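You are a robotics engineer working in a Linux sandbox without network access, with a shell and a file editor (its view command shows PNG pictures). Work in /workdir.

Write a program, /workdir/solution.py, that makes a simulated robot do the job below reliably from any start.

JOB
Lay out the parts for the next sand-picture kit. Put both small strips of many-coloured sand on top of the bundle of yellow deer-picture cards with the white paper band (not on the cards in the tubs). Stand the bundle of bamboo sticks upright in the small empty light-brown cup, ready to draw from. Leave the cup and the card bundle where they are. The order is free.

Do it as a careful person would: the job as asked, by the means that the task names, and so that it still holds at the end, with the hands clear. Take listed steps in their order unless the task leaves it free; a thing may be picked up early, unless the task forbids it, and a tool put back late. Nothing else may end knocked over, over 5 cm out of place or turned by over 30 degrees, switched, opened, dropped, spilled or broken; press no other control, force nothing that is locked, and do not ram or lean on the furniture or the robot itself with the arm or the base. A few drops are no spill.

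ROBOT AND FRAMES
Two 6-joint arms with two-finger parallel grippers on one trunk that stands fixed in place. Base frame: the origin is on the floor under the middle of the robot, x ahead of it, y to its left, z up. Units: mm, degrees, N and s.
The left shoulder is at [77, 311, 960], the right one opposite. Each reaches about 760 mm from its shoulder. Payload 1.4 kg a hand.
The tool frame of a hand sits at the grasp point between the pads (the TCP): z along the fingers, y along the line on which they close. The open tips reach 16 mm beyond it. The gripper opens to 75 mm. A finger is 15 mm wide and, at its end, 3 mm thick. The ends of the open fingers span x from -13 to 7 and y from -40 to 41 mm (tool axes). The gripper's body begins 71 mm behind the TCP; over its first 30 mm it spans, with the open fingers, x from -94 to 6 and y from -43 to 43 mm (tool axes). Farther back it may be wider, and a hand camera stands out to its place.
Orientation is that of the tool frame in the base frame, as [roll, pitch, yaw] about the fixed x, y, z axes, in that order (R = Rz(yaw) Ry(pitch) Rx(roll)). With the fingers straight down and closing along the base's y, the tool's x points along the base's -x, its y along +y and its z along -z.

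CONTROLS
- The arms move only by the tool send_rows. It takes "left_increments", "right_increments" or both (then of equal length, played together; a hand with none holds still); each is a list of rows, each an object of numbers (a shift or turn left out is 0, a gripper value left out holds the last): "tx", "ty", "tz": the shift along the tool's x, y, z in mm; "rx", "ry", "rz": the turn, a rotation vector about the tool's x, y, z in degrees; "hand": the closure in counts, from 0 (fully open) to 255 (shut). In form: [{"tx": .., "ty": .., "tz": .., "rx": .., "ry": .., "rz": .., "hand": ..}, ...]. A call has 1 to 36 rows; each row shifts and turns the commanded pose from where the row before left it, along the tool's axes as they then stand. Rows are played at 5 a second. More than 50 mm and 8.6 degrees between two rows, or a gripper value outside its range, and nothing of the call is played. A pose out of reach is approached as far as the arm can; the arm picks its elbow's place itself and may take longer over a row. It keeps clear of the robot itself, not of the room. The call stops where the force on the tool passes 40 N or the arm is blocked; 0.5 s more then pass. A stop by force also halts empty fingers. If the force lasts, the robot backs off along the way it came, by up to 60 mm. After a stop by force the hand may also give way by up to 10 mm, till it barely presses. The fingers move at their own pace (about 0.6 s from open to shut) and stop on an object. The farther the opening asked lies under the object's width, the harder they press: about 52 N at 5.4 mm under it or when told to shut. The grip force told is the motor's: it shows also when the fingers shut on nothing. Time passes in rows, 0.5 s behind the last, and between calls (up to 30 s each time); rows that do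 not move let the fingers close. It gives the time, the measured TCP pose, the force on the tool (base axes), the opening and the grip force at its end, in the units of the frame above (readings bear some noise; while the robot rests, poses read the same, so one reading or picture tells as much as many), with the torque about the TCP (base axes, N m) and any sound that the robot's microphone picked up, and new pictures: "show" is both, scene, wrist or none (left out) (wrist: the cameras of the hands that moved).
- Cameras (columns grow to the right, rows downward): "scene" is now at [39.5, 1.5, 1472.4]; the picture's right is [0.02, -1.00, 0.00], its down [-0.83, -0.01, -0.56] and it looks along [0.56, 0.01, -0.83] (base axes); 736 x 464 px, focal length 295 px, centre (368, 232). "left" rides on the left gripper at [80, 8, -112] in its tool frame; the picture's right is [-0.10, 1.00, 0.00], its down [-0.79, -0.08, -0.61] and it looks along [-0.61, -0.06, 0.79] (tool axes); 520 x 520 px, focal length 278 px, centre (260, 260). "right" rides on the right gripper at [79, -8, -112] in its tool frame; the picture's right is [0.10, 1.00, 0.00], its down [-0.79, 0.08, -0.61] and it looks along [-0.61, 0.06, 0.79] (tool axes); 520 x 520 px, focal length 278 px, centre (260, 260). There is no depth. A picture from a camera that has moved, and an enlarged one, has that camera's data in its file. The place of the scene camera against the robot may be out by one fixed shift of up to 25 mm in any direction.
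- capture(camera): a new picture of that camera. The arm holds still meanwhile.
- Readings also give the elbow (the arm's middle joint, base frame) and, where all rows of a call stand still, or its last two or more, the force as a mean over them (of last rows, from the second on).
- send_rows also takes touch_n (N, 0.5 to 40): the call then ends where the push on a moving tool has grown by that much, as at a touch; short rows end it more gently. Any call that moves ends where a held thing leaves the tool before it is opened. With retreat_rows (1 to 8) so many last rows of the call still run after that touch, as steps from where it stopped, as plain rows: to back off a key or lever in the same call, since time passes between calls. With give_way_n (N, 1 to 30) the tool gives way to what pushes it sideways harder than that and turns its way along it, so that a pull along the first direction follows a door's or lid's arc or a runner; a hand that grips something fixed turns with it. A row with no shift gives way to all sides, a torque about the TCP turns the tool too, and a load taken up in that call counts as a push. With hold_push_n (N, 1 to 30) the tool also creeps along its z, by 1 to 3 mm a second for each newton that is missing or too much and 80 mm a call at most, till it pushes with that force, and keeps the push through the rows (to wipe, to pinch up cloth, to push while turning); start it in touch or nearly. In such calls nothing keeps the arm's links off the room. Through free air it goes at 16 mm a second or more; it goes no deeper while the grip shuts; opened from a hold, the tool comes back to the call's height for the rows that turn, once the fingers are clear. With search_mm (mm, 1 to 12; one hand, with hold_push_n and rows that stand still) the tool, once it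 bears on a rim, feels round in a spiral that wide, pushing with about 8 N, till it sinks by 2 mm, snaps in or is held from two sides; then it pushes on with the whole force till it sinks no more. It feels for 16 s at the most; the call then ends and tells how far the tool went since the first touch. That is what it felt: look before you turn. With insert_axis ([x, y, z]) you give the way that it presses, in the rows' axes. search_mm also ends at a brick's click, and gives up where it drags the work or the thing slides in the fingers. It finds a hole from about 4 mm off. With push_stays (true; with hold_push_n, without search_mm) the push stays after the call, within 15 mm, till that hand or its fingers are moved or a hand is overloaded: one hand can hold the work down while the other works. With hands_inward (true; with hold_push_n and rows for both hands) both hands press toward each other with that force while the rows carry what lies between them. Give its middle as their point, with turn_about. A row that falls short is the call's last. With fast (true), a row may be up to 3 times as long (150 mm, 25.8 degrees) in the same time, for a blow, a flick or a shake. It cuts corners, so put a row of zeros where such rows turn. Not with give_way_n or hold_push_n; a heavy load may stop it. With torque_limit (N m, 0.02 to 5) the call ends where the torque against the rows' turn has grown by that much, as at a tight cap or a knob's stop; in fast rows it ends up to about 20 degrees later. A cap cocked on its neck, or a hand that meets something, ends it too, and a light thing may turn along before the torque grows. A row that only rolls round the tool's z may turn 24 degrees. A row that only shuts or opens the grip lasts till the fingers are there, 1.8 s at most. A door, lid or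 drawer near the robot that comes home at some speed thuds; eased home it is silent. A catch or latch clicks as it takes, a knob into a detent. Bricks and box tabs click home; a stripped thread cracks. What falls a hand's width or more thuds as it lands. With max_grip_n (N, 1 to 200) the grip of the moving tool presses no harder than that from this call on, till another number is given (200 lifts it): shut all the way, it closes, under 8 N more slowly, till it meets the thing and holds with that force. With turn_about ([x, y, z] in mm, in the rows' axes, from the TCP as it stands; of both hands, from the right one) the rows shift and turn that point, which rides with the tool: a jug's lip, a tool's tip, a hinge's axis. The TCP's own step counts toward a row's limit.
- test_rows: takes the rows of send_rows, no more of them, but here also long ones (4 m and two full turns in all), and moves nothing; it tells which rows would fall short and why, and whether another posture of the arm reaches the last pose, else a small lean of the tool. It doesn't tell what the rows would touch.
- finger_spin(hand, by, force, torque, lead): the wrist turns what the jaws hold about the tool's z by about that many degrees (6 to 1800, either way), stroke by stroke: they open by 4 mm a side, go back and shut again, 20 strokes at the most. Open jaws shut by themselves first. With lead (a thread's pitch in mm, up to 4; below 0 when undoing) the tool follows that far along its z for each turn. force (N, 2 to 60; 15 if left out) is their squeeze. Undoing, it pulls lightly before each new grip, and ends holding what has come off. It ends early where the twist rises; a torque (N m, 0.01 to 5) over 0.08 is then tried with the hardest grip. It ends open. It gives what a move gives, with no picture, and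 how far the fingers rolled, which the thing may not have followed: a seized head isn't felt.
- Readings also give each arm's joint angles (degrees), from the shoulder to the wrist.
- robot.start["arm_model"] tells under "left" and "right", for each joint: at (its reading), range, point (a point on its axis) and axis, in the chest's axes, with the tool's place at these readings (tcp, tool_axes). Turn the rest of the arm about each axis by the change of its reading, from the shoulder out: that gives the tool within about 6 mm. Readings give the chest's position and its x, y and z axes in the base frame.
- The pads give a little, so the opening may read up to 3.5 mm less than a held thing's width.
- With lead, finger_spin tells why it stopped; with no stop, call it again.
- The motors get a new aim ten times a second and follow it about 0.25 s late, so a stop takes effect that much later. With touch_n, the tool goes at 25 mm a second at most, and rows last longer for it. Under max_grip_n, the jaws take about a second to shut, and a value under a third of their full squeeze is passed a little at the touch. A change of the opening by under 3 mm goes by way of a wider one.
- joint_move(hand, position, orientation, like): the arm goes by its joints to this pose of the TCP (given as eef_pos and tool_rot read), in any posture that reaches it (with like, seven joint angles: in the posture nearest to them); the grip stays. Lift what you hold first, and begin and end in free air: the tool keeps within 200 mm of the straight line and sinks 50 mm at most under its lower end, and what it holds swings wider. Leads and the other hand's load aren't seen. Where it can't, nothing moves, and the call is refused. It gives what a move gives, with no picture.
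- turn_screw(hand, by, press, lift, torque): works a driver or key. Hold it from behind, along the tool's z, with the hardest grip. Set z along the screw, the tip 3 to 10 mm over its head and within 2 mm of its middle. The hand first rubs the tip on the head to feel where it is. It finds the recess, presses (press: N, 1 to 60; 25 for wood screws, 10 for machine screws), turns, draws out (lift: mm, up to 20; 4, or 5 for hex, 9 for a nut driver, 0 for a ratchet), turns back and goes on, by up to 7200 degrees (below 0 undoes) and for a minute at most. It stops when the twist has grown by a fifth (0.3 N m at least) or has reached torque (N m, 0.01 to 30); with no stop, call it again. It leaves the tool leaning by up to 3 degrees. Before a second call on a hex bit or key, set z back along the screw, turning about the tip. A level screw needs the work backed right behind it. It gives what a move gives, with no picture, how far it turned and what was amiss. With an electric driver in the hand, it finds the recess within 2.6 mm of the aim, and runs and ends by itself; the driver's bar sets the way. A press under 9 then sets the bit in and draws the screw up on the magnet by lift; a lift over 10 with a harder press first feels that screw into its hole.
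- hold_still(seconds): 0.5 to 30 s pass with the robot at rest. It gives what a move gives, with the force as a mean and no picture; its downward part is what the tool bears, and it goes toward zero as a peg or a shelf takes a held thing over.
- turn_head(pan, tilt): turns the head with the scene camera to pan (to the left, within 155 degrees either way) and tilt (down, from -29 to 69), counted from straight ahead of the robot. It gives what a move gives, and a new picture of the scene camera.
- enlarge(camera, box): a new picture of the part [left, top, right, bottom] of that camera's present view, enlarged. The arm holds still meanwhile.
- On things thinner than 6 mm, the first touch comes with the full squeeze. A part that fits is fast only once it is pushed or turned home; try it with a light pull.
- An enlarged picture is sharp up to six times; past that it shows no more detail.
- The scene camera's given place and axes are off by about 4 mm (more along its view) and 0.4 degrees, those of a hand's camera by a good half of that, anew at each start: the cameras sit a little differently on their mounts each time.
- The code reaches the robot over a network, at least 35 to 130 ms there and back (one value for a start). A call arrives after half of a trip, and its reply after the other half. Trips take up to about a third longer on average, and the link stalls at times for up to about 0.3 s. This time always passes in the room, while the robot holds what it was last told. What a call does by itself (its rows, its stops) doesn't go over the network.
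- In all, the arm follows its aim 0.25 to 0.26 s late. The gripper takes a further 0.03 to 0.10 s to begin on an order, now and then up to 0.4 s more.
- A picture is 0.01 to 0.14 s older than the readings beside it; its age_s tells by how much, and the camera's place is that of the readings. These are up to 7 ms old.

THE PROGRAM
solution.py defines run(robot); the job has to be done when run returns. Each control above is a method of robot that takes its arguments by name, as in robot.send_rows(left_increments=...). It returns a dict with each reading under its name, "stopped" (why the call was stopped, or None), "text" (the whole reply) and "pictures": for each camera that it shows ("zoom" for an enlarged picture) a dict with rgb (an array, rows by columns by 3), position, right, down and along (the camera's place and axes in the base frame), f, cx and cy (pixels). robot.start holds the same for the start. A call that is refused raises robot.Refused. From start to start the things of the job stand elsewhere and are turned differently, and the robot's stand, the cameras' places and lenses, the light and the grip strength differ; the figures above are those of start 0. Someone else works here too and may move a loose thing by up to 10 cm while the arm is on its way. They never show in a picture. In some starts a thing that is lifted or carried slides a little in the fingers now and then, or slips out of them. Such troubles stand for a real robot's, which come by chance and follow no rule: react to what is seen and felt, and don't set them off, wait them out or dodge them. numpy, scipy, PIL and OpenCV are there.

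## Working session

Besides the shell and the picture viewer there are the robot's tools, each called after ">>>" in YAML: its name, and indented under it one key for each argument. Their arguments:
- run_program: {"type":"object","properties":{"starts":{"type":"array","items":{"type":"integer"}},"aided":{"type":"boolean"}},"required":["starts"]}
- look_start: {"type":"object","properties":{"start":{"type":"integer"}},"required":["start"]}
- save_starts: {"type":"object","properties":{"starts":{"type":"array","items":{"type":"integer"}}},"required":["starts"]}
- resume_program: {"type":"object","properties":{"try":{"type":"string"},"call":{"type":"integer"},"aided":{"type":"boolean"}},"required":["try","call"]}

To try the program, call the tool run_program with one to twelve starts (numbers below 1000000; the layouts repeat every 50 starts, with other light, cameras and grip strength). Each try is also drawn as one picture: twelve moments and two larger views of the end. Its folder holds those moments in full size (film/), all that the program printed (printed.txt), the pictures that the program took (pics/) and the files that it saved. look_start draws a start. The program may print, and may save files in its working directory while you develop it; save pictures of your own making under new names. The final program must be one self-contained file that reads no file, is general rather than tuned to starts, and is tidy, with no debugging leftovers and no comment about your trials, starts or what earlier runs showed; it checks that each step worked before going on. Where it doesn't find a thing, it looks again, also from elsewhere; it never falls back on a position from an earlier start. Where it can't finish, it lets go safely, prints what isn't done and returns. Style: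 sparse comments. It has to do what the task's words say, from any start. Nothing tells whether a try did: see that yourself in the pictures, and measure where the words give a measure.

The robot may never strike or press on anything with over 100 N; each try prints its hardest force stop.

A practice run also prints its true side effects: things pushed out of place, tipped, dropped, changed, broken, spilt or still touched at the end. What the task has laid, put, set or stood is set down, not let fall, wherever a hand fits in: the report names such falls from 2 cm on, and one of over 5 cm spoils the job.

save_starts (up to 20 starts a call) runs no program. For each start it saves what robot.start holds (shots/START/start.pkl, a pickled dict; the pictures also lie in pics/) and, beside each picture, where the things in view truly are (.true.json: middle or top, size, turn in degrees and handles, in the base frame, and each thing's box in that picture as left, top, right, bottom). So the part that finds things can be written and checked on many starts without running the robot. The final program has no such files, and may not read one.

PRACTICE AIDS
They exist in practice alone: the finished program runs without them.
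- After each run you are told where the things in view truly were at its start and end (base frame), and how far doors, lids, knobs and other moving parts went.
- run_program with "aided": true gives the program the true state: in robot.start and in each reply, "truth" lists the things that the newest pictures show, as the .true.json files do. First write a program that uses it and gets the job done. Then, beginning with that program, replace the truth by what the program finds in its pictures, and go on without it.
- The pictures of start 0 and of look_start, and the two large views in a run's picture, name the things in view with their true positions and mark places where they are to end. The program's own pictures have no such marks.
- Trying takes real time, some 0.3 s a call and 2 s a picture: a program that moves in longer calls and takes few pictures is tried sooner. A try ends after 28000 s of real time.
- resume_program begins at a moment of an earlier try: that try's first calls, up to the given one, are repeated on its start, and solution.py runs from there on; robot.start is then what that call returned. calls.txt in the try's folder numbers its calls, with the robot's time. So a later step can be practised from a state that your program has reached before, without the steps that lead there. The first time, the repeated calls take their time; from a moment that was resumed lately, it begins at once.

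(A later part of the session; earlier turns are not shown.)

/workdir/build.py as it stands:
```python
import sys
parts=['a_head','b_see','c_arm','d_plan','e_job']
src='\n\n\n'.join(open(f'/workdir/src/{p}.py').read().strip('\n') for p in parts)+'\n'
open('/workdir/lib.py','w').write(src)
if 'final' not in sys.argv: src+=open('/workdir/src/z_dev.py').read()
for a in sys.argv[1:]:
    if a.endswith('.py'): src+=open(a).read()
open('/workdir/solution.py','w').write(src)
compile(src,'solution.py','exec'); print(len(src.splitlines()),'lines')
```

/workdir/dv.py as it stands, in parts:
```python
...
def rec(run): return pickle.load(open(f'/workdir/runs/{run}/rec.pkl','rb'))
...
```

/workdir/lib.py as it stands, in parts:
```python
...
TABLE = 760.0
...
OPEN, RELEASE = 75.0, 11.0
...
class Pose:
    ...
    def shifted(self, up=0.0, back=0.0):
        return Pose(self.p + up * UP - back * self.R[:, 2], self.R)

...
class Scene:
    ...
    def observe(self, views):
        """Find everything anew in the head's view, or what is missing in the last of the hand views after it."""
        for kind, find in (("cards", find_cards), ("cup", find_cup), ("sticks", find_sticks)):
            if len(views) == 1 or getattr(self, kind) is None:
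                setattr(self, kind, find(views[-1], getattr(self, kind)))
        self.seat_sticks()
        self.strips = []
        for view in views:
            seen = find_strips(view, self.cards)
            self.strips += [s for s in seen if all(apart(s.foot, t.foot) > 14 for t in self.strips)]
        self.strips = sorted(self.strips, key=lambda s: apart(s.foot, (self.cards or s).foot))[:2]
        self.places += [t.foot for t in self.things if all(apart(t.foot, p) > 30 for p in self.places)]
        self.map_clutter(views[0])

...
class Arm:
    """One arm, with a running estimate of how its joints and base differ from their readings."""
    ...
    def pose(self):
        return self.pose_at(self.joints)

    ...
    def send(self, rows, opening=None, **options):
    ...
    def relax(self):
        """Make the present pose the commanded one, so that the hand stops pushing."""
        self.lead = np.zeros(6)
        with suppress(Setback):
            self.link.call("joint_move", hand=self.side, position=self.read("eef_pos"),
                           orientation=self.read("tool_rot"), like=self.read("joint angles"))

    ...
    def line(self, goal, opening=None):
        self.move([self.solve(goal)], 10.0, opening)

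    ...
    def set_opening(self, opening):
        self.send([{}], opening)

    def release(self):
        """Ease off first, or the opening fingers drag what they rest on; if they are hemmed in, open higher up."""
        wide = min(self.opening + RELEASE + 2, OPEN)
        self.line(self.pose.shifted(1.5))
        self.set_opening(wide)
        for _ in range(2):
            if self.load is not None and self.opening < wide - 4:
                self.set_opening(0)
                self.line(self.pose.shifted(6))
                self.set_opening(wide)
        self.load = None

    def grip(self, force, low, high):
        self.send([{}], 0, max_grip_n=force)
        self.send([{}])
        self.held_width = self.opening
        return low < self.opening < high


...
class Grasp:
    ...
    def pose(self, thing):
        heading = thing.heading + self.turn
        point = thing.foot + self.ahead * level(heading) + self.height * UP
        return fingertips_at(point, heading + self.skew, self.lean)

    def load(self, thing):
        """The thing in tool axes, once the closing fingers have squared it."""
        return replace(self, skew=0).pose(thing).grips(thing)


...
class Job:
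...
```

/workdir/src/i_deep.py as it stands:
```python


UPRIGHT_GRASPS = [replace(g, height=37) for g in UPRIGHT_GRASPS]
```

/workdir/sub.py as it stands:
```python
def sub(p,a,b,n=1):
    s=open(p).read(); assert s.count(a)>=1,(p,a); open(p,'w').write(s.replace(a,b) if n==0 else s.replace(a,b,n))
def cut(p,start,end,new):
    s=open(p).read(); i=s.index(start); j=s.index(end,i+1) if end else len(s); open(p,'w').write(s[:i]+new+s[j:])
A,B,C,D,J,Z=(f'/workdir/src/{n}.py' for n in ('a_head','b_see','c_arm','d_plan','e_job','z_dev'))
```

```bash
cd /workdir; python3 - <<'EOF'
from sub import *
sub(C,'''                self.set_opening(0)
                self.line(self.pose.shifted(6))
''','''                self.grip(60, 0, OPEN)
                self.line(self.pose.shifted(7))
''')
EOF
python3 build.py src/i_deep.py
for f in runs/0[2-5]*_start*/log.txt; do grep -v truth $f | grep -m1 -B2 "put>release" | head -1 | grep -E "o2[6-9]\.|o3[0-2]\." | grep -oE "tip[0-9.]+" | sed "s|tip||; s|$| $f|"; done | sort -n | awk '{a[NR]=$0} END{for(i=1;i<=12;i++)print a[i]; print NR, a[int(NR/2)], a[NR]}'
```

```text
1661 lines
34.0 runs/033_start161/log.txt
36.9 runs/023_start11/log.txt
42.4 runs/056_start14/log.txt
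47.4 runs/056_start2/log.txt
47.4 runs/056_start23/log.txt
48.5 runs/020_start69/log.txt
48.5 runs/031_start115/log.txt
48.6 runs/039_start92/log.txt
48.9 runs/029_start125/log.txt
48.9 runs/031_start123/log.txt
48.9 runs/038_start99/log.txt
49.0 runs/054_start1013/log.txt
97 51.0 runs/053_start1064/log.txt 54.2 runs/039_start145/log.txt
```

>>> run_program:
  starts: [14,64,114]
  aided: true

```text
start 14: the program ran to its end; ended at 203 s after 124 calls; force stops 0; side effects: none; picture: runs/057_start14/film.png
truly, at the start (base frame, mm): sand strip middle [641.0, 153.0, 763.0], turned 154.0 degrees; card bundle middle [389.0, -31.0, 770.0], turned -116.0 degrees; sand strip middle [647.0, 61.0, 763.0], turned -74.0 degrees; stick bundle middle [423.0, -409.0, 792.0], turned 71.0 degrees; stick cup top [459.0, -266.0, 764.0], turned 160.0 degrees; stick cup middle [459.0, -266.0, 784.0], turned 160.0 degrees; green mat middle [598.0, 436.0, 761.0]; top stock drawer middle [490.0, -170.0, 614.0], slid to 0.0 (shut 0.0, open 475.0); small usb plug middle [446.0, 727.0, 763.0], turned -30.0 degrees
truly, at the end (base frame, mm): sand strip middle [375.0, -48.0, 783.0], turned 153.0 degrees; card bundle middle [389.0, -31.0, 770.0], turned -116.0 degrees; sand strip middle [400.0, -7.0, 783.0], turned -27.0 degrees; stick bundle middle [459.0, -267.0, 796.0], turned 86.0 degrees; stick cup top [458.0, -266.0, 764.0], turned 160.0 degrees
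truly, parts that move: top stock drawer slides from 0 (shut) to 475 (open) mm: 0 at the start, 0 to 0 on the way, 0 at the end; second stock drawer slides from 0 (shut) to 475 (open) mm: 0 at the start, 0 to 0 on the way, 0 at the end

start 64: the program ran to its end; ended at 190 s after 121 calls; force stops 0; side effects: none; picture: runs/057_start64/film.png
truly, at the start (base frame, mm): sand strip middle [641.0, 153.0, 763.0], turned 154.0 degrees; card bundle middle [389.0, -31.0, 770.0], turned -116.0 degrees; sand strip middle [647.0, 61.0, 763.0], turned -74.0 degrees; stick bundle middle [423.0, -409.0, 792.0], turned 71.0 degrees; stick cup top [459.0, -266.0, 764.0], turned 160.0 degrees; stick cup middle [459.0, -266.0, 784.0], turned 160.0 degrees; green mat middle [598.0, 436.0, 761.0]; small usb plug middle [446.0, 727.0, 763.0], turned -30.0 degrees; top stock drawer middle [490.0, -170.0, 614.0], slid to 0.0 (shut 0.0, open 475.0)
truly, at the end (base frame, mm): sand strip middle [374.0, -54.0, 783.0], turned 154.0 degrees; card bundle middle [389.0, -31.0, 770.0], turned -116.0 degrees; sand strip middle [395.0, -18.0, 783.0], turned -25.0 degrees; stick bundle middle [456.0, -266.0, 796.0], turned 83.0 degrees; stick cup top [454.0, -264.0, 764.0], turned 169.0 degrees
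truly, parts that move: top stock drawer slides from 0 (shut) to 475 (open) mm: 0 at the start, 0 to 0 on the way, 0 at the end; second stock drawer slides from 0 (shut) to 475 (open) mm: 0 at the start, 0 to 0 on the way, 0 at the end

start 114: the program ran to its end; ended at 198 s after 126 calls; force stops 0; side effects: none; picture: runs/057_start114/film.png
truly, at the start (base frame, mm): sand strip middle [641.0, 153.0, 763.0], turned 154.0 degrees; card bundle middle [389.0, -31.0, 770.0], turned -116.0 degrees; sand strip middle [647.0, 61.0, 763.0], turned -74.0 degrees; stick bundle middle [423.0, -409.0, 792.0], turned 71.0 degrees; stick cup top [459.0, -266.0, 764.0], turned 160.0 degrees; stick cup middle [459.0, -266.0, 784.0], turned 160.0 degrees; green mat middle [598.0, 436.0, 761.0]; top stock drawer middle [490.0, -170.0, 614.0], slid to 0.0 (shut 0.0, open 475.0); small usb plug middle [446.0, 727.0, 763.0], turned -30.0 degrees
truly, at the end (base frame, mm): sand strip middle [377.0, -40.0, 783.0], turned 153.0 degrees; card bundle middle [389.0, -31.0, 770.0], turned -116.0 degrees; sand strip middle [399.0, -6.0, 783.0], turned -27.0 degrees; stick bundle middle [458.0, -262.0, 796.0], turned 81.0 degrees; stick cup top [459.0, -266.0, 764.0], turned 160.0 degrees
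truly, parts that move: top stock drawer slides from 0 (shut) to 475 (open) mm: 0 at the start, 0 to 0 on the way, 0 at the end; second stock drawer slides from 0 (shut) to 475 (open) mm: 0 at the start, 0 to 0 on the way, 0 at the end
```

```bash
cd /workdir; for s in 14 64 114; do echo == $s; grep -v truth runs/057_start$s/log.txt | grep -m1 -B3 -A6 "release" | cut -c1-170; done
```

```text
== 14
 27 t45 r bring>put>lower>line                     via0 p[ 439.3 -266.9  823.3] err[ 0.8 -0.5  5.6] tip47.3 F[ 2.8 -0.3  4.8] o28.0
 28 t46 r bring>put>lower>line                     via0 p[ 439.3 -267.4  822.9] err[ 0.8 -0.9  8.2] tip46.9 F[3.7 0.2 4.7] o28.0
     lowered to 8.2
 29 t48 r bring>put>release>line                   via0 p[ 439.2 -267.9  824.7] err[-0.1 -0.5  0.3] tip48.7 F[ 5.4  0.5 -0.3] o28.0
 31 t52 r bring>put>lift                           via1 p[ 439.5 -268.3  873.7] err[ 0.6 -0.4 -1.2] tip97.7 F[-1.4 -0.1 -2.6] o40.9
 32 t56 r survey>park>travel                       via0 p[  28.7 -508.1 1033.2] err[-0.3  2.4 -1.4] tip256.5 F[ 1.1 -4.   2.7] o40.9
     find_cards cards [369.5 -31.7 760. ] h63 z[  0.   0. 100.] sc0.98 seen1.02 0.5s
     find_cup cup [ 439.8 -265.2  760. ] h0 z[  0.   0. 100.] sc0.83 seen1.04 0.3s
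     find_sticks sticks [ 443.  -269.1  760. ] h0 z[  0.   0. 100.] sc0.91 seen1.07 0.3s
     find_strips ['strip [628.   60.5 760. ] h-72 z[  0.   0. 100.] sc1.00 seen1.00', 'strip [623.3 151.8 760. ] h154 z[  0.   0. 100.] sc1.01 seen1.00']
== 64
 29 t44 r bring>put>lower>line                     via0 p[ 454.8 -254.6  824.1] err[ 0.4 -0.8  2.8] tip48.0 F[1.3 0.9 3.3] o27.9
 30 t45 r bring>put>lower>line                     via0 p[ 454.2 -254.5  823.2] err[-0.2 -0.6 10.2] tip47.2 F[3.3 0.5 7.5] o27.9
     lowered to 10.2
 31 t46 r bring>put>release>line                   via0 p[ 453.8 -256.2  824.9] err[-0.4 -1.8  0.2] tip48.9 F[-0.8 -0.7 -1.8] o27.9
 33 t49 r bring>put>lift                           via1 p[ 455.2 -256.1  873.5] err[-0.5 -0.7 -2.1] tip97.5 F[ 0.8  0.5 -2.3] o40.7
 34 t53 r survey>park>travel                       via0 p[  44.3 -497.2 1036.8] err[-1.7  3.3  0.4] tip260.2 F[ 1.8  1.5 -1. ] o40.7
     find_cards cards [384.6 -19.  760. ] h64 z[  0.   0. 100.] sc0.99 seen1.03 0.5s
     find_cup cup [ 451.9 -250.7  760. ] h0 z[  0.   0. 100.] sc0.82 seen1.04 0.2s
     find_sticks sticks [ 457.8 -254.3  760. ] h0 z[  0.   0. 100.] sc0.90 seen1.08 0.2s
     find_strips ['strip [642.   75.1 760. ] h-72 z[  0.   0. 100.] sc1.00 seen1.00', 'strip [636.5 166.1 760. ] h154 z[  0.   0. 100.] sc1.02 seen1.00']
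== 114
 28 t46 r bring>put>lower>line                     via0 p[ 444.2 -282.2  826. ] err[0.2 0.1 0.6] tip50.0 F[-0.8  0.   1.5] o28.2
 29 t47 r bring>put>lower>line                     via0 p[ 444.6 -281.4  823.9] err[0.6 0.9 9.5] tip47.9 F[1.6 0.3 6.3] o28.2
     lowered to 9.5
 30 t49 r bring>put>release>line                   via0 p[ 444.3 -281.1  826.5] err[-0.3  0.3  1.1] tip50.5 F[ 4.3 -0.2 -1.3] o28.2
 32 t52 r bring>put>lift                           via1 p[ 445.3 -281.1  878.8] err[0.9 0.4 2.5] tip102.7 F[-1.2  0.4 -2.4] o41.1
 33 t56 r survey>park>travel                       via0 p[  35.4 -523.8 1035.4] err[-1.1  2.1  0.4] tip258.7 F[ 0.6 -0.2 -0.3] o41.1
     find_cards cards [376.3 -46.9 760. ] h63 z[  0.   0. 100.] sc0.99 seen1.02 0.5s
     find_cup cup [ 447.2 -280.6  760. ] h0 z[  0.   0. 100.] sc0.86 seen1.06 0.2s
     find_sticks sticks [ 450.6 -279.1  760. ] h0 z[  0.   0. 100.] sc0.89 seen1.07 0.3s
     find_strips ['strip [634.5  45.9 760. ] h-72 z[  0.   0. 100.] sc1.00 seen1.00', 'strip [629.9 137.  760. ] h154 z[  0.   0. 100.] sc1.02 seen1.00']
```

```bash
cd /workdir; cat > solution.py <<'EOF'
import numpy as np
from scipy.spatial.transform import Rotation
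def run(robot):
    r = robot.start
    R = Rotation.from_euler("xyz", r["right_tool_rot"], degrees=True).as_matrix()
    up = lambda h: dict(zip(("tx", "ty", "tz"), map(float, R.T @ [0, 0, h])))
    def show(tag, r):
        print(tag, r["right_eef_pos"], r["right_opening"], [(t["name"], t.get("centre"), t.get("tilt")) for t in r.get("truth", []) if t["name"].startswith("stick") and "centre" in t])
    show("start", r)
    for i in range(2):
        robot.send_rows(right_increments=[{"hand": 255}], max_grip_n=60)
        show("grip", robot.send_rows(right_increments=[{}], show="wrist"))
        show("up", robot.send_rows(right_increments=[up(5), up(5)], show="wrist"))
        r = robot.send_rows(right_increments=[{"hand": 115}], show="wrist"); show("open", r)
        if r["right_opening"] > 37: break
    show("away", robot.send_rows(right_increments=[up(10)] * 5, show="wrist"))
EOF
sed -n 30,34p runs/056_start14/calls.txt | cut -c1-200
```

```text
30 47.9 s send_rows
31 49.2 s send_rows
32 54.8 s send_rows
33 55.8 s send_rows
34 56.9 s send_rows
```

>>> resume_program:
  try: "056_start14"
  call: 32
  aided: true

```text
start 14: the program ran to its end; ended at 56 s after 5 calls; force stops 0; side effects: none; picture: runs/058_start14/film.png
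truly, at the start (base frame, mm): sand strip middle [641.0, 153.0, 763.0], turned 154.0 degrees; card bundle middle [389.0, -31.0, 770.0], turned -116.0 degrees; sand strip middle [647.0, 61.0, 763.0], turned -74.0 degrees; stick bundle middle [423.0, -409.0, 792.0], turned 71.0 degrees; stick cup top [459.0, -266.0, 764.0], turned 160.0 degrees; stick cup middle [459.0, -266.0, 784.0], turned 160.0 degrees; green mat middle [598.0, 436.0, 761.0]; top stock drawer middle [490.0, -170.0, 614.0], slid to 0.0 (shut 0.0, open 475.0); small usb plug middle [446.0, 727.0, 763.0], turned -30.0 degrees
truly, at the end (base frame, mm): sand strip middle [641.0, 153.0, 763.0], turned 154.0 degrees; card bundle middle [389.0, -31.0, 770.0], turned -116.0 degrees; sand strip middle [647.0, 61.0, 763.0], turned -74.0 degrees; stick bundle middle [453.0, -264.0, 796.0], turned 85.0 degrees; stick cup top [457.0, -266.0, 764.0], turned 160.0 degrees; stick cup middle [457.0, -266.0, 784.0], turned 160.0 degrees; top stock drawer middle [490.0, -170.0, 614.0], slid to 0.0 (shut 0.0, open 475.0); olive towel middle [695.0, -551.0, 781.0]; sand strip in the sealed kit middle [842.0, -227.0, 803.0], turned -90.0 degrees; second stock drawer middle [490.0, -170.0, 492.0], slid to 0.0 (shut 0.0, open 475.0); card in the sealed kit middle [865.0, -227.0, 800.0]; stiff sealed kit middle [866.0, -226.0, 779.0], turned 0.0 degrees; stiff sealed kit middle [869.0, -226.0, 791.0], turned 0.0 degrees; top finished kit middle [869.0, -227.0, 801.0]; stiff sealed kit middle [867.0, -226.0, 767.0], turned 0.0 degrees; stiff sealed kit middle [865.0, -227.0, 797.0], turned -180.0 degrees
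truly, parts that move: top stock drawer slides from 0 (shut) to 475 (open) mm: 0 at the start, 0 to 0 on the way, 0 at the end; second stock drawer slides from 0 (shut) to 475 (open) mm: 0 at the start, 0 to 0 on the way, 0 at the end
start [458.4, -263.4, 824.2] 41.1 [('stick bundle', [457.0, -264.0, 796.0], 0), ('stick cup', [458.0, -266.0, 784.0], 0)]
grip [458.3, -263.4, 824.1] 28.8 [('stick bundle', [457.0, -264.0, 796.0], 0), ('stick cup', [458.0, -266.0, 784.0], 0)]
up [455.4, -263.6, 827.2] 28.8 [('stick bundle', [454.0, -264.0, 799.0], 1), ('stick cup', [457.0, -266.0, 784.0], 0)]
open [455.7, -263.9, 827.3] 40.6 [('stick bundle', [453.0, -264.0, 796.0], 0), ('stick cup', [457.0, -266.0, 784.0], 0)]
away [455.2, -263.7, 875.5] 40.6 [('stick bundle', [453.0, -264.0, 796.0], 0), ('stick cup', [457.0, -266.0, 784.0], 0)]
```

```bash
cd /workdir; cat > t58.py <<'EOF'
from dv import *
for run,a,b in (('056_start14',30,41),('054_start217',44,48)):
  for r in rec(run):
    if r[0]=='call' and a<=r[1]<=b:
        x=r[4]; print(r[1],x['clock'],x['right_eef_pos'],x['right_opening'],x['right_grip_force'],r[3].get('right_increments',[{}])[0].get('hand'),[(t['name'],t.get('centre'),t.get('tilt')) for t in x.get('truth',[]) if t['name'].startswith('stick') and 'centre' in t][:2] if r[1]>=40 else '')
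EOF
python3 t58.py
```

```text
30 47.9 [455.4, -264.2, 817.5] 28.0 16.0 None 
31 49.2 [456.3, -263.8, 818.7] 28.0 16.0 None 
32 54.8 [456.2, -264.2, 819.1] 29.0 0.1 116 
33 55.8 [456.1, -263.7, 819.0] 27.8 16.0 255 
34 56.9 [459.1, -265.0, 826.5] 27.8 16.0 None 
35 62.5 [457.7, -264.5, 827.1] 28.9 0.0 116 
36 63.8 [457.9, -264.6, 827.0] 27.9 16.3 255 
37 64.6 [459.8, -264.9, 832.0] 27.9 16.0 None 
38 70.3 [459.9, -264.7, 832.4] 29.3 0.1 116 
39 72.3 [460.6, -264.7, 880.5] 29.3 0.0 None 
40 76.4 [39.3, -514.1, 1036.1] 29.3 0.0 None [('stick bundle', [45.0, -507.0, 1011.0], 5), ('stick cup', [43.0, -510.0, 998.0], 8)]
41 77.6 [39.2, -513.8, 1036.1] 29.4 0.1 None [('stick bundle', [45.0, -504.0, 1010.0], 11), ('stick cup', [43.0, -510.0, 998.0], 8)]
44 93.0 [507.8, -112.5, 822.8] 28.7 16.0 None [('stick bundle', [509.0, -113.0, 796.0], 0), ('stick cup', [509.0, -111.0, 784.0], 1)]
45 94.2 [507.3, -112.0, 824.0] 28.7 16.2 None [('stick bundle', [508.0, -113.0, 797.0], 0), ('stick cup', [509.0, -112.0, 784.0], 0)]
46 99.9 [507.4, -111.8, 824.3] 31.5 0.1 113 [('stick bundle', [508.0, -113.0, 796.0], 1), ('stick cup', [509.0, -111.0, 784.0], 1)]
47 101.9 [508.1, -111.8, 871.1] 31.5 0.0 None [('stick bundle', [509.0, -113.0, 843.0], 1), ('stick cup', [510.0, -112.0, 831.0], 1)]
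48 107.0 [40.7, -514.6, 1037.9] 31.6 0.1 None [('stick bundle', [34.0, -507.0, 1005.0], 7), ('stick cup', [34.0, -508.0, 993.0], 7)]
```

```bash
cd /workdir; cat > src/i_deep.py <<'EOF'


UPRIGHT_GRASPS = [replace(g, height=37) for g in UPRIGHT_GRASPS]
_release = Arm.release
def release(self):
    if self.load is not None and self.load.kind == "sticks":
        r = self.send([{}] * 3, hold_push_n=5, search_mm=4, insert_axis=list(map(float, -self.pose.R[2])))
        self.relax()
        print("pushed in to", round(self.pose.p[2] - TABLE - 16, 1))
        _release(self)
        print("released", self.opening, round(self.pose.p[2] - TABLE - 16, 1))
    else:
        _release(self)
Arm.release = release
Job.ROUNDS = 1
Job.search = lambda *a: None
EOF
python3 build.py src/i_deep.py
```

```text
1674 lines
```

>>> run_program:
  starts: [14,2,23,64]
  aided: true

```text
start 14: the program ran to its end; ended at 74 s after 39 calls; force stops 0; side effects: none; picture: runs/059_start14/film.png
truly, at the start (base frame, mm): sand strip middle [641.0, 153.0, 763.0], turned 154.0 degrees; card bundle middle [389.0, -31.0, 770.0], turned -116.0 degrees; sand strip middle [647.0, 61.0, 763.0], turned -74.0 degrees; stick bundle middle [423.0, -409.0, 792.0], turned 71.0 degrees; stick cup top [459.0, -266.0, 764.0], turned 160.0 degrees; stick cup middle [459.0, -266.0, 784.0], turned 160.0 degrees; green mat middle [598.0, 436.0, 761.0]; top stock drawer middle [490.0, -170.0, 614.0], slid to 0.0 (shut 0.0, open 475.0); small usb plug middle [446.0, 727.0, 763.0], turned -30.0 degrees
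truly, at the end (base frame, mm): sand strip middle [641.0, 153.0, 763.0], turned 154.0 degrees; card bundle middle [389.0, -31.0, 770.0], turned -116.0 degrees; sand strip middle [647.0, 61.0, 763.0], turned -74.0 degrees; stick bundle middle [459.0, -266.0, 796.0], turned 86.0 degrees; stick cup top [459.0, -266.0, 764.0], turned 160.0 degrees
truly, parts that move: top stock drawer slides from 0 (shut) to 475 (open) mm: 0 at the start, 0 to 0 on the way, 0 at the end; second stock drawer slides from 0 (shut) to 475 (open) mm: 0 at the start, 0 to 0 on the way, 0 at the end
pushed in to 48.5
released 40.7 49.5
Not done: a sand strip is not in its place.
Not done: a sand strip is not in its place.

start 2: the program ran to its end; ended at 79 s after 44 calls; force stops 0; side effects: none; picture: runs/059_start2/film.png
truly, at the start (base frame, mm): sand strip middle [467.0, 140.0, 763.0], turned 112.0 degrees; card bundle middle [443.0, -87.0, 770.0], turned 12.0 degrees; sand strip middle [568.0, -22.0, 763.0], turned 55.0 degrees; stick bundle middle [389.0, -360.0, 792.0], turned 161.0 degrees; stick cup top [347.0, -202.0, 764.0], turned -162.0 degrees; stick cup middle [347.0, -202.0, 784.0], turned -162.0 degrees; green mat middle [548.0, 436.0, 761.0]; small usb plug middle [396.0, 727.0, 763.0], turned -30.0 degrees
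truly, at the end (base frame, mm): sand strip middle [467.0, 140.0, 763.0], turned 112.0 degrees; card bundle middle [443.0, -87.0, 770.0], turned 12.0 degrees; sand strip middle [568.0, -22.0, 763.0], turned 55.0 degrees; stick bundle middle [346.0, -196.0, 796.0], turned -168.0 degrees; stick cup top [345.0, -200.0, 764.0], turned -162.0 degrees
pushed in to 43.9
released 40.9 53.5
Not done: a sand strip is not in its place.
Not done: a sand strip is not in its place.

start 23: the program ran to its end; ended at 76 s after 41 calls; force stops 0; side effects: none; picture: runs/059_start23/film.png
truly, at the start (base frame, mm): sand strip middle [667.0, 157.0, 763.0], turned 73.0 degrees; card bundle middle [452.0, 43.0, 770.0], turned -28.0 degrees; sand strip middle [581.0, 75.0, 763.0], turned 39.0 degrees; stick bundle middle [489.0, -174.0, 792.0], turned -138.0 degrees; stick cup top [384.0, -203.0, 764.0], turned -60.0 degrees; stick cup middle [384.0, -203.0, 784.0], turned -60.0 degrees; small usb plug middle [446.0, 677.0, 763.0], turned -30.0 degrees; green mat middle [598.0, 386.0, 761.0]
truly, at the end (base frame, mm): sand strip middle [667.0, 157.0, 763.0], turned 73.0 degrees; card bundle middle [452.0, 43.0, 770.0], turned -28.0 degrees; sand strip middle [581.0, 75.0, 763.0], turned 39.0 degrees; stick bundle middle [381.0, -201.0, 796.0], turned -136.0 degrees; stick cup top [381.0, -199.0, 764.0], turned -55.0 degrees
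truly, parts that move: top stock drawer slides from 0 (shut) to 475 (open) mm: 0 at the start, 0 to 0 on the way, 0 at the end; second stock drawer slides from 0 (shut) to 475 (open) mm: 0 at the start, 0 to 0 on the way, 0 at the end
pushed in to 48.4
released 41.4 49.7
Not done: a sand strip is not in its place.
Not done: a sand strip is not in its place.

start 64: the program ran to its end; ended at 73 s after 45 calls; force stops 0; side effects: none; picture: runs/059_start64/film.png
truly, at the start (base frame, mm): sand strip middle [641.0, 153.0, 763.0], turned 154.0 degrees; card bundle middle [389.0, -31.0, 770.0], turned -116.0 degrees; sand strip middle [647.0, 61.0, 763.0], turned -74.0 degrees; stick bundle middle [423.0, -409.0, 792.0], turned 71.0 degrees; stick cup top [459.0, -266.0, 764.0], turned 160.0 degrees; stick cup middle [459.0, -266.0, 784.0], turned 160.0 degrees; green mat middle [598.0, 436.0, 761.0]; small usb plug middle [446.0, 727.0, 763.0], turned -30.0 degrees; top stock drawer middle [490.0, -170.0, 614.0], slid to 0.0 (shut 0.0, open 475.0)
truly, at the end (base frame, mm): sand strip middle [641.0, 153.0, 763.0], turned 154.0 degrees; card bundle middle [389.0, -31.0, 770.0], turned -116.0 degrees; sand strip middle [647.0, 61.0, 763.0], turned -74.0 degrees; stick bundle middle [457.0, -268.0, 796.0], turned 86.0 degrees; stick cup top [456.0, -269.0, 764.0], turned 166.0 degrees
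truly, parts that move: top stock drawer slides from 0 (shut) to 475 (open) mm: 0 at the start, 0 to 0 on the way, 0 at the end; second stock drawer slides from 0 (shut) to 475 (open) mm: 0 at the start, 0 to 0 on the way, 0 at the end
pushed in to 43.8
released 40.6 53.4
Not done: a sand strip is not in its place.
Not done: a sand strip is not in its place.
```

```bash
cd /workdir; for f in runs/0[2-5]*_start*/log.txt; do grep -v truth $f | grep -A3 "survey>.*look_at" | grep -E "find_(cards|cup|sticks) [cs]" | sed "s|^|$f |" ; done | awk '{print $1,$2,$(NF-2),$(NF-1)}' | sort | uniq | head -50; cat /tmp/t27_new.txt | grep -v card
```

```text
runs/032_start157/log.txt find_cards sc0.94 seen0.38
runs/039_start57/log.txt find_cards sc0.93 seen0.18
runs/053_start217/log.txt find_cup sc0.97 seen1.01
runs/054_start217/log.txt find_cards sc0.89 seen0.99
runs/054_start217/log.txt find_cards sc0.89 seen1.00
runs/054_start217/log.txt find_cards sc0.90 seen0.96
runs/054_start217/log.txt find_cards sc0.90 seen0.98
runs/054_start217/log.txt find_cards sc0.90 seen0.99
runs/054_start217/log.txt find_cards sc0.90 seen1.00
runs/054_start217/log.txt find_cards sc0.90 seen1.01
runs/054_start217/log.txt find_cards sc0.90 seen1.03
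runs/054_start217/log.txt find_cards sc0.91 seen0.99
runs/054_start217/log.txt find_cards sc0.95 seen1.01
runs/054_start217/log.txt find_cup sc0.91 seen1.04
runs/055_start217/log.txt find_cards sc0.96 seen1.00
runs/055_start217/log.txt find_cards sc0.97 seen1.00
runs/055_start217/log.txt find_cards sc0.97 seen1.01
runs/055_start217/log.txt find_cards sc0.99 seen0.21
runs/055_start217/log.txt find_cup sc0.98 seen1.04
013_start0 W 32 MISSED stick cup
010_start2 W 30 MISSED stick cup
010_start3 W 31 MISSED stick cup
010_start4 W 30 MISSED stick cup
010_start6 W 29 MISSED stick cup
010_start7 W 31 MISSED stick cup
016_start1 W 63 stick bundle off 20 at [421.9 179.9] sc0.84 seen0.84 
013_start10 W 31 MISSED stick cup
013_start11 W 32 MISSED stick cup
013_start12 W 32 MISSED stick cup
013_start13 W 31 MISSED stick cup
013_start14 W 34 MISSED stick cup
013_start15 W 31 MISSED stick cup
013_start8 W 33 MISSED stick cup
013_start9 W 31 MISSED stick cup
015_start16 W 39 MISSED stick cup
015_start18 W 31 MISSED stick cup
015_start19 W 31 MISSED stick cup
015_start20 W 33 MISSED stick cup
015_start21 W 31 MISSED stick cup
015_start23 W 31 MISSED stick cup
015_start25 W 31 MISSED stick cup
017_start29 H 67 MISSED stick bundle
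```

```bash
cd /workdir; python3 - <<'EOF'
from sub import *
sub(C,'''            if len(views) == 1 or getattr(self, kind) is None:
                setattr(self, kind, find(views[-1], getattr(self, kind)))
''','''            if len(views) == 1:
                setattr(self, kind, find(views[0], getattr(self, kind)))
            elif getattr(self, kind) is None and (thing := find(views[-1])) and thing.seen > 0.6:
                setattr(self, kind, thing)
''')
EOF
python3 build.py; awk 'length>120' lib.py
```

```text
1660 lines
```

>>> run_program:
  starts: [217,5,47,51,1013,145]
  aided: true

```text
start 217: the program ran to its end; ended at 256 s after 128 calls; force stops 0; side effects: none; picture: runs/060_start217/film.png
truly, at the start (base frame, mm): sand strip middle [625.0, 285.0, 763.0], turned 75.0 degrees; card bundle middle [399.0, 257.0, 770.0], turned 174.0 degrees; sand strip middle [674.0, 2.0, 763.0], turned -35.0 degrees; stick bundle middle [451.0, -321.0, 792.0], turned 30.0 degrees; stick cup top [509.0, -111.0, 764.0], turned -170.0 degrees; stick cup middle [509.0, -111.0, 784.0], turned -170.0 degrees
truly, at the end (base frame, mm): sand strip middle [408.0, 269.0, 783.0], turned -93.0 degrees; card bundle middle [399.0, 257.0, 770.0], turned 174.0 degrees; sand strip middle [361.0, 260.0, 783.0], turned -80.0 degrees; stick bundle middle [509.0, -111.0, 796.0], turned 60.0 degrees; stick cup top [509.0, -111.0, 764.0], turned -170.0 degrees
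truly, parts that move: top stock drawer slides from 0 (shut) to 475 (open) mm: 0 at the start, 0 to 0 on the way, 0 at the end; second stock drawer slides from 0 (shut) to 475 (open) mm: 0 at the start, 0 to 0 on the way, 0 at the end

start 5: the program ran to its end; ended at 208 s after 95 calls; force stops 0; side effects: none; picture: runs/060_start5/film.png
truly, at the start (base frame, mm): sand strip middle [223.0, 544.0, 763.0], turned 25.0 degrees; card bundle middle [161.0, 431.0, 770.0], turned -21.0 degrees; sand strip middle [320.0, 424.0, 763.0], turned 76.0 degrees; stick bundle middle [469.0, -26.0, 792.0], turned 75.0 degrees; stick cup top [260.0, 206.0, 764.0], turned -170.0 degrees; stick cup middle [260.0, 206.0, 784.0], turned -170.0 degrees; top stock drawer middle [467.0, 226.0, 614.0], slid to 0.0 (shut 0.0, open 475.0)
truly, at the end (base frame, mm): sand strip middle [189.0, 420.0, 783.0], turned -96.0 degrees; card bundle middle [161.0, 431.0, 770.0], turned -21.0 degrees; sand strip middle [143.0, 464.0, 783.0], turned 157.0 degrees; stick bundle middle [259.0, 207.0, 796.0], turned 90.0 degrees; stick cup top [260.0, 206.0, 764.0], turned -170.0 degrees; green mat middle [114.0, 731.0, 761.0]
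truly, parts that move: top stock drawer slides from 0 (shut) to 475 (open) mm: 0 at the start, 0 to 0 on the way, 0 at the end; second stock drawer slides from 0 (shut) to 475 (open) mm: 0 at the start, 0 to 0 on the way, 0 at the end

start 47: the program ran to its end; ended at 149 s after 98 calls; force stops 0; side effects: none; picture: runs/060_start47/film.png
truly, at the start (base frame, mm): sand strip middle [331.0, 478.0, 763.0], turned 78.0 degrees; card bundle middle [230.0, 291.0, 770.0], turned -32.0 degrees; sand strip middle [523.0, 360.0, 763.0], turned -6.0 degrees; stick bundle middle [379.0, 16.0, 792.0], turned -77.0 degrees; stick cup top [431.0, 146.0, 764.0], turned -6.0 degrees; stick cup middle [431.0, 146.0, 784.0], turned -6.0 degrees; top stock drawer middle [431.0, 191.0, 614.0], slid to 0.0 (shut 0.0, open 475.0)
truly, at the end (base frame, mm): sand strip middle [227.0, 291.0, 783.0], turned 58.0 degrees; card bundle middle [230.0, 291.0, 770.0], turned -32.0 degrees; sand strip middle [263.0, 270.0, 783.0], turned 58.0 degrees; stick bundle middle [428.0, 147.0, 796.0], turned -52.0 degrees; stick cup top [431.0, 146.0, 764.0], turned -6.0 degrees; green mat middle [79.0, 696.0, 761.0]
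truly, parts that move: top stock drawer slides from 0 (shut) to 475 (open) mm: 0 at the start, 0 to 0 on the way, 0 at the end; second stock drawer slides from 0 (shut) to 475 (open) mm: 0 at the start, 0 to 0 on the way, 0 at the end

start 51: the program ran to its end; ended at 178 s after 95 calls; force stops 0; side effects: none; picture: runs/060_start51/film.png
truly, at the start (base frame, mm): sand strip middle [291.0, 474.0, 763.0], turned 8.0 degrees; card bundle middle [201.0, 279.0, 770.0], turned 17.0 degrees; sand strip middle [343.0, 374.0, 763.0], turned 36.0 degrees; stick bundle middle [363.0, 35.0, 792.0], turned 89.0 degrees; stick cup top [442.0, 162.0, 764.0], turned 27.0 degrees; stick cup middle [442.0, 162.0, 784.0], turned 27.0 degrees; top stock drawer middle [467.0, 226.0, 614.0], slid to 0.0 (shut 0.0, open 475.0); clear bag middle [541.0, 755.0, 830.0]; green mat middle [114.0, 731.0, 761.0]
truly, at the end (base frame, mm): sand strip middle [195.0, 276.0, 783.0], turned -73.0 degrees; card bundle middle [201.0, 279.0, 770.0], turned 17.0 degrees; sand strip middle [238.0, 294.0, 783.0], turned -72.0 degrees; stick bundle middle [440.0, 162.0, 796.0], turned 119.0 degrees; stick cup top [442.0, 162.0, 764.0], turned 27.0 degrees; green mat middle [114.0, 731.0, 761.0]
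truly, parts that move: top stock drawer slides from 0 (shut) to 475 (open) mm: 0 at the start, 0 to 0 on the way, 0 at the end; second stock drawer slides from 0 (shut) to 475 (open) mm: 0 at the start, 0 to 0 on the way, 0 at the end

start 1013: the program ran to its end; ended at 149 s after 97 calls; force stops 0; side effects: none; picture: runs/060_start1013/film.png
truly, at the start (base frame, mm): sand strip middle [475.0, 118.0, 763.0], turned -39.0 degrees; card bundle middle [270.0, 93.0, 770.0], turned 51.0 degrees; sand strip middle [566.0, -70.0, 763.0], turned 111.0 degrees; stick bundle middle [447.0, -206.0, 792.0], turned -42.0 degrees; stick cup top [364.0, -147.0, 764.0], turned -96.0 degrees; stick cup middle [364.0, -147.0, 784.0], turned -96.0 degrees; green mat middle [548.0, 436.0, 761.0]; small usb plug middle [396.0, 727.0, 763.0], turned -30.0 degrees
truly, at the end (base frame, mm): sand strip middle [279.0, 105.0, 783.0], turned -39.0 degrees; card bundle middle [270.0, 93.0, 770.0], turned 51.0 degrees; sand strip middle [250.0, 71.0, 783.0], turned 156.0 degrees; stick bundle middle [363.0, -145.0, 796.0], turned -28.0 degrees; stick cup top [364.0, -147.0, 764.0], turned -96.0 degrees

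start 145: the program ran to its end; ended at 285 s after 175 calls; force stops 0; side effects: none; picture: runs/060_start145/film.png
truly, at the start (base frame, mm): sand strip middle [681.0, 251.0, 763.0], turned 83.0 degrees; card bundle middle [479.0, 174.0, 770.0], turned 60.0 degrees; sand strip middle [775.0, 152.0, 763.0], turned -42.0 degrees; stick bundle middle [443.0, -268.0, 792.0], turned 167.0 degrees; stick cup top [568.0, -134.0, 764.0], turned -58.0 degrees; stick cup middle [568.0, -134.0, 784.0], turned -58.0 degrees
truly, at the end (base frame, mm): sand strip middle [493.0, 198.0, 783.0], turned 150.0 degrees; card bundle middle [479.0, 174.0, 770.0], turned 60.0 degrees; sand strip middle [470.0, 164.0, 783.0], turned -31.0 degrees; stick bundle middle [569.0, -136.0, 796.0], turned -179.0 degrees; stick cup top [568.0, -134.0, 764.0], turned -58.0 degrees
truly, parts that move: top stock drawer slides from 0 (shut) to 475 (open) mm: 0 at the start, 0 to 0 on the way, 0 at the end; second stock drawer slides from 0 (shut) to 475 (open) mm: 0 at the start, 0 to 0 on the way, 0 at the end
```

```bash
cd /workdir; python3 build.py final; cp solution.py solution_v5_final.py; rm -rf src_v5; cp -r src src_v5; awk 'length>120' solution.py; grep -n -i -E "open\(|pickle|truth|log\(_|dev" solution.py; python3 -m pyflakes solution.py 2>/dev/null; tail -5 solution.py
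```

```text
1576 lines
            print(f"Not done: a {NAMES[thing.kind]} is not in its place.")


def run(robot):
    Job(robot).work()
```

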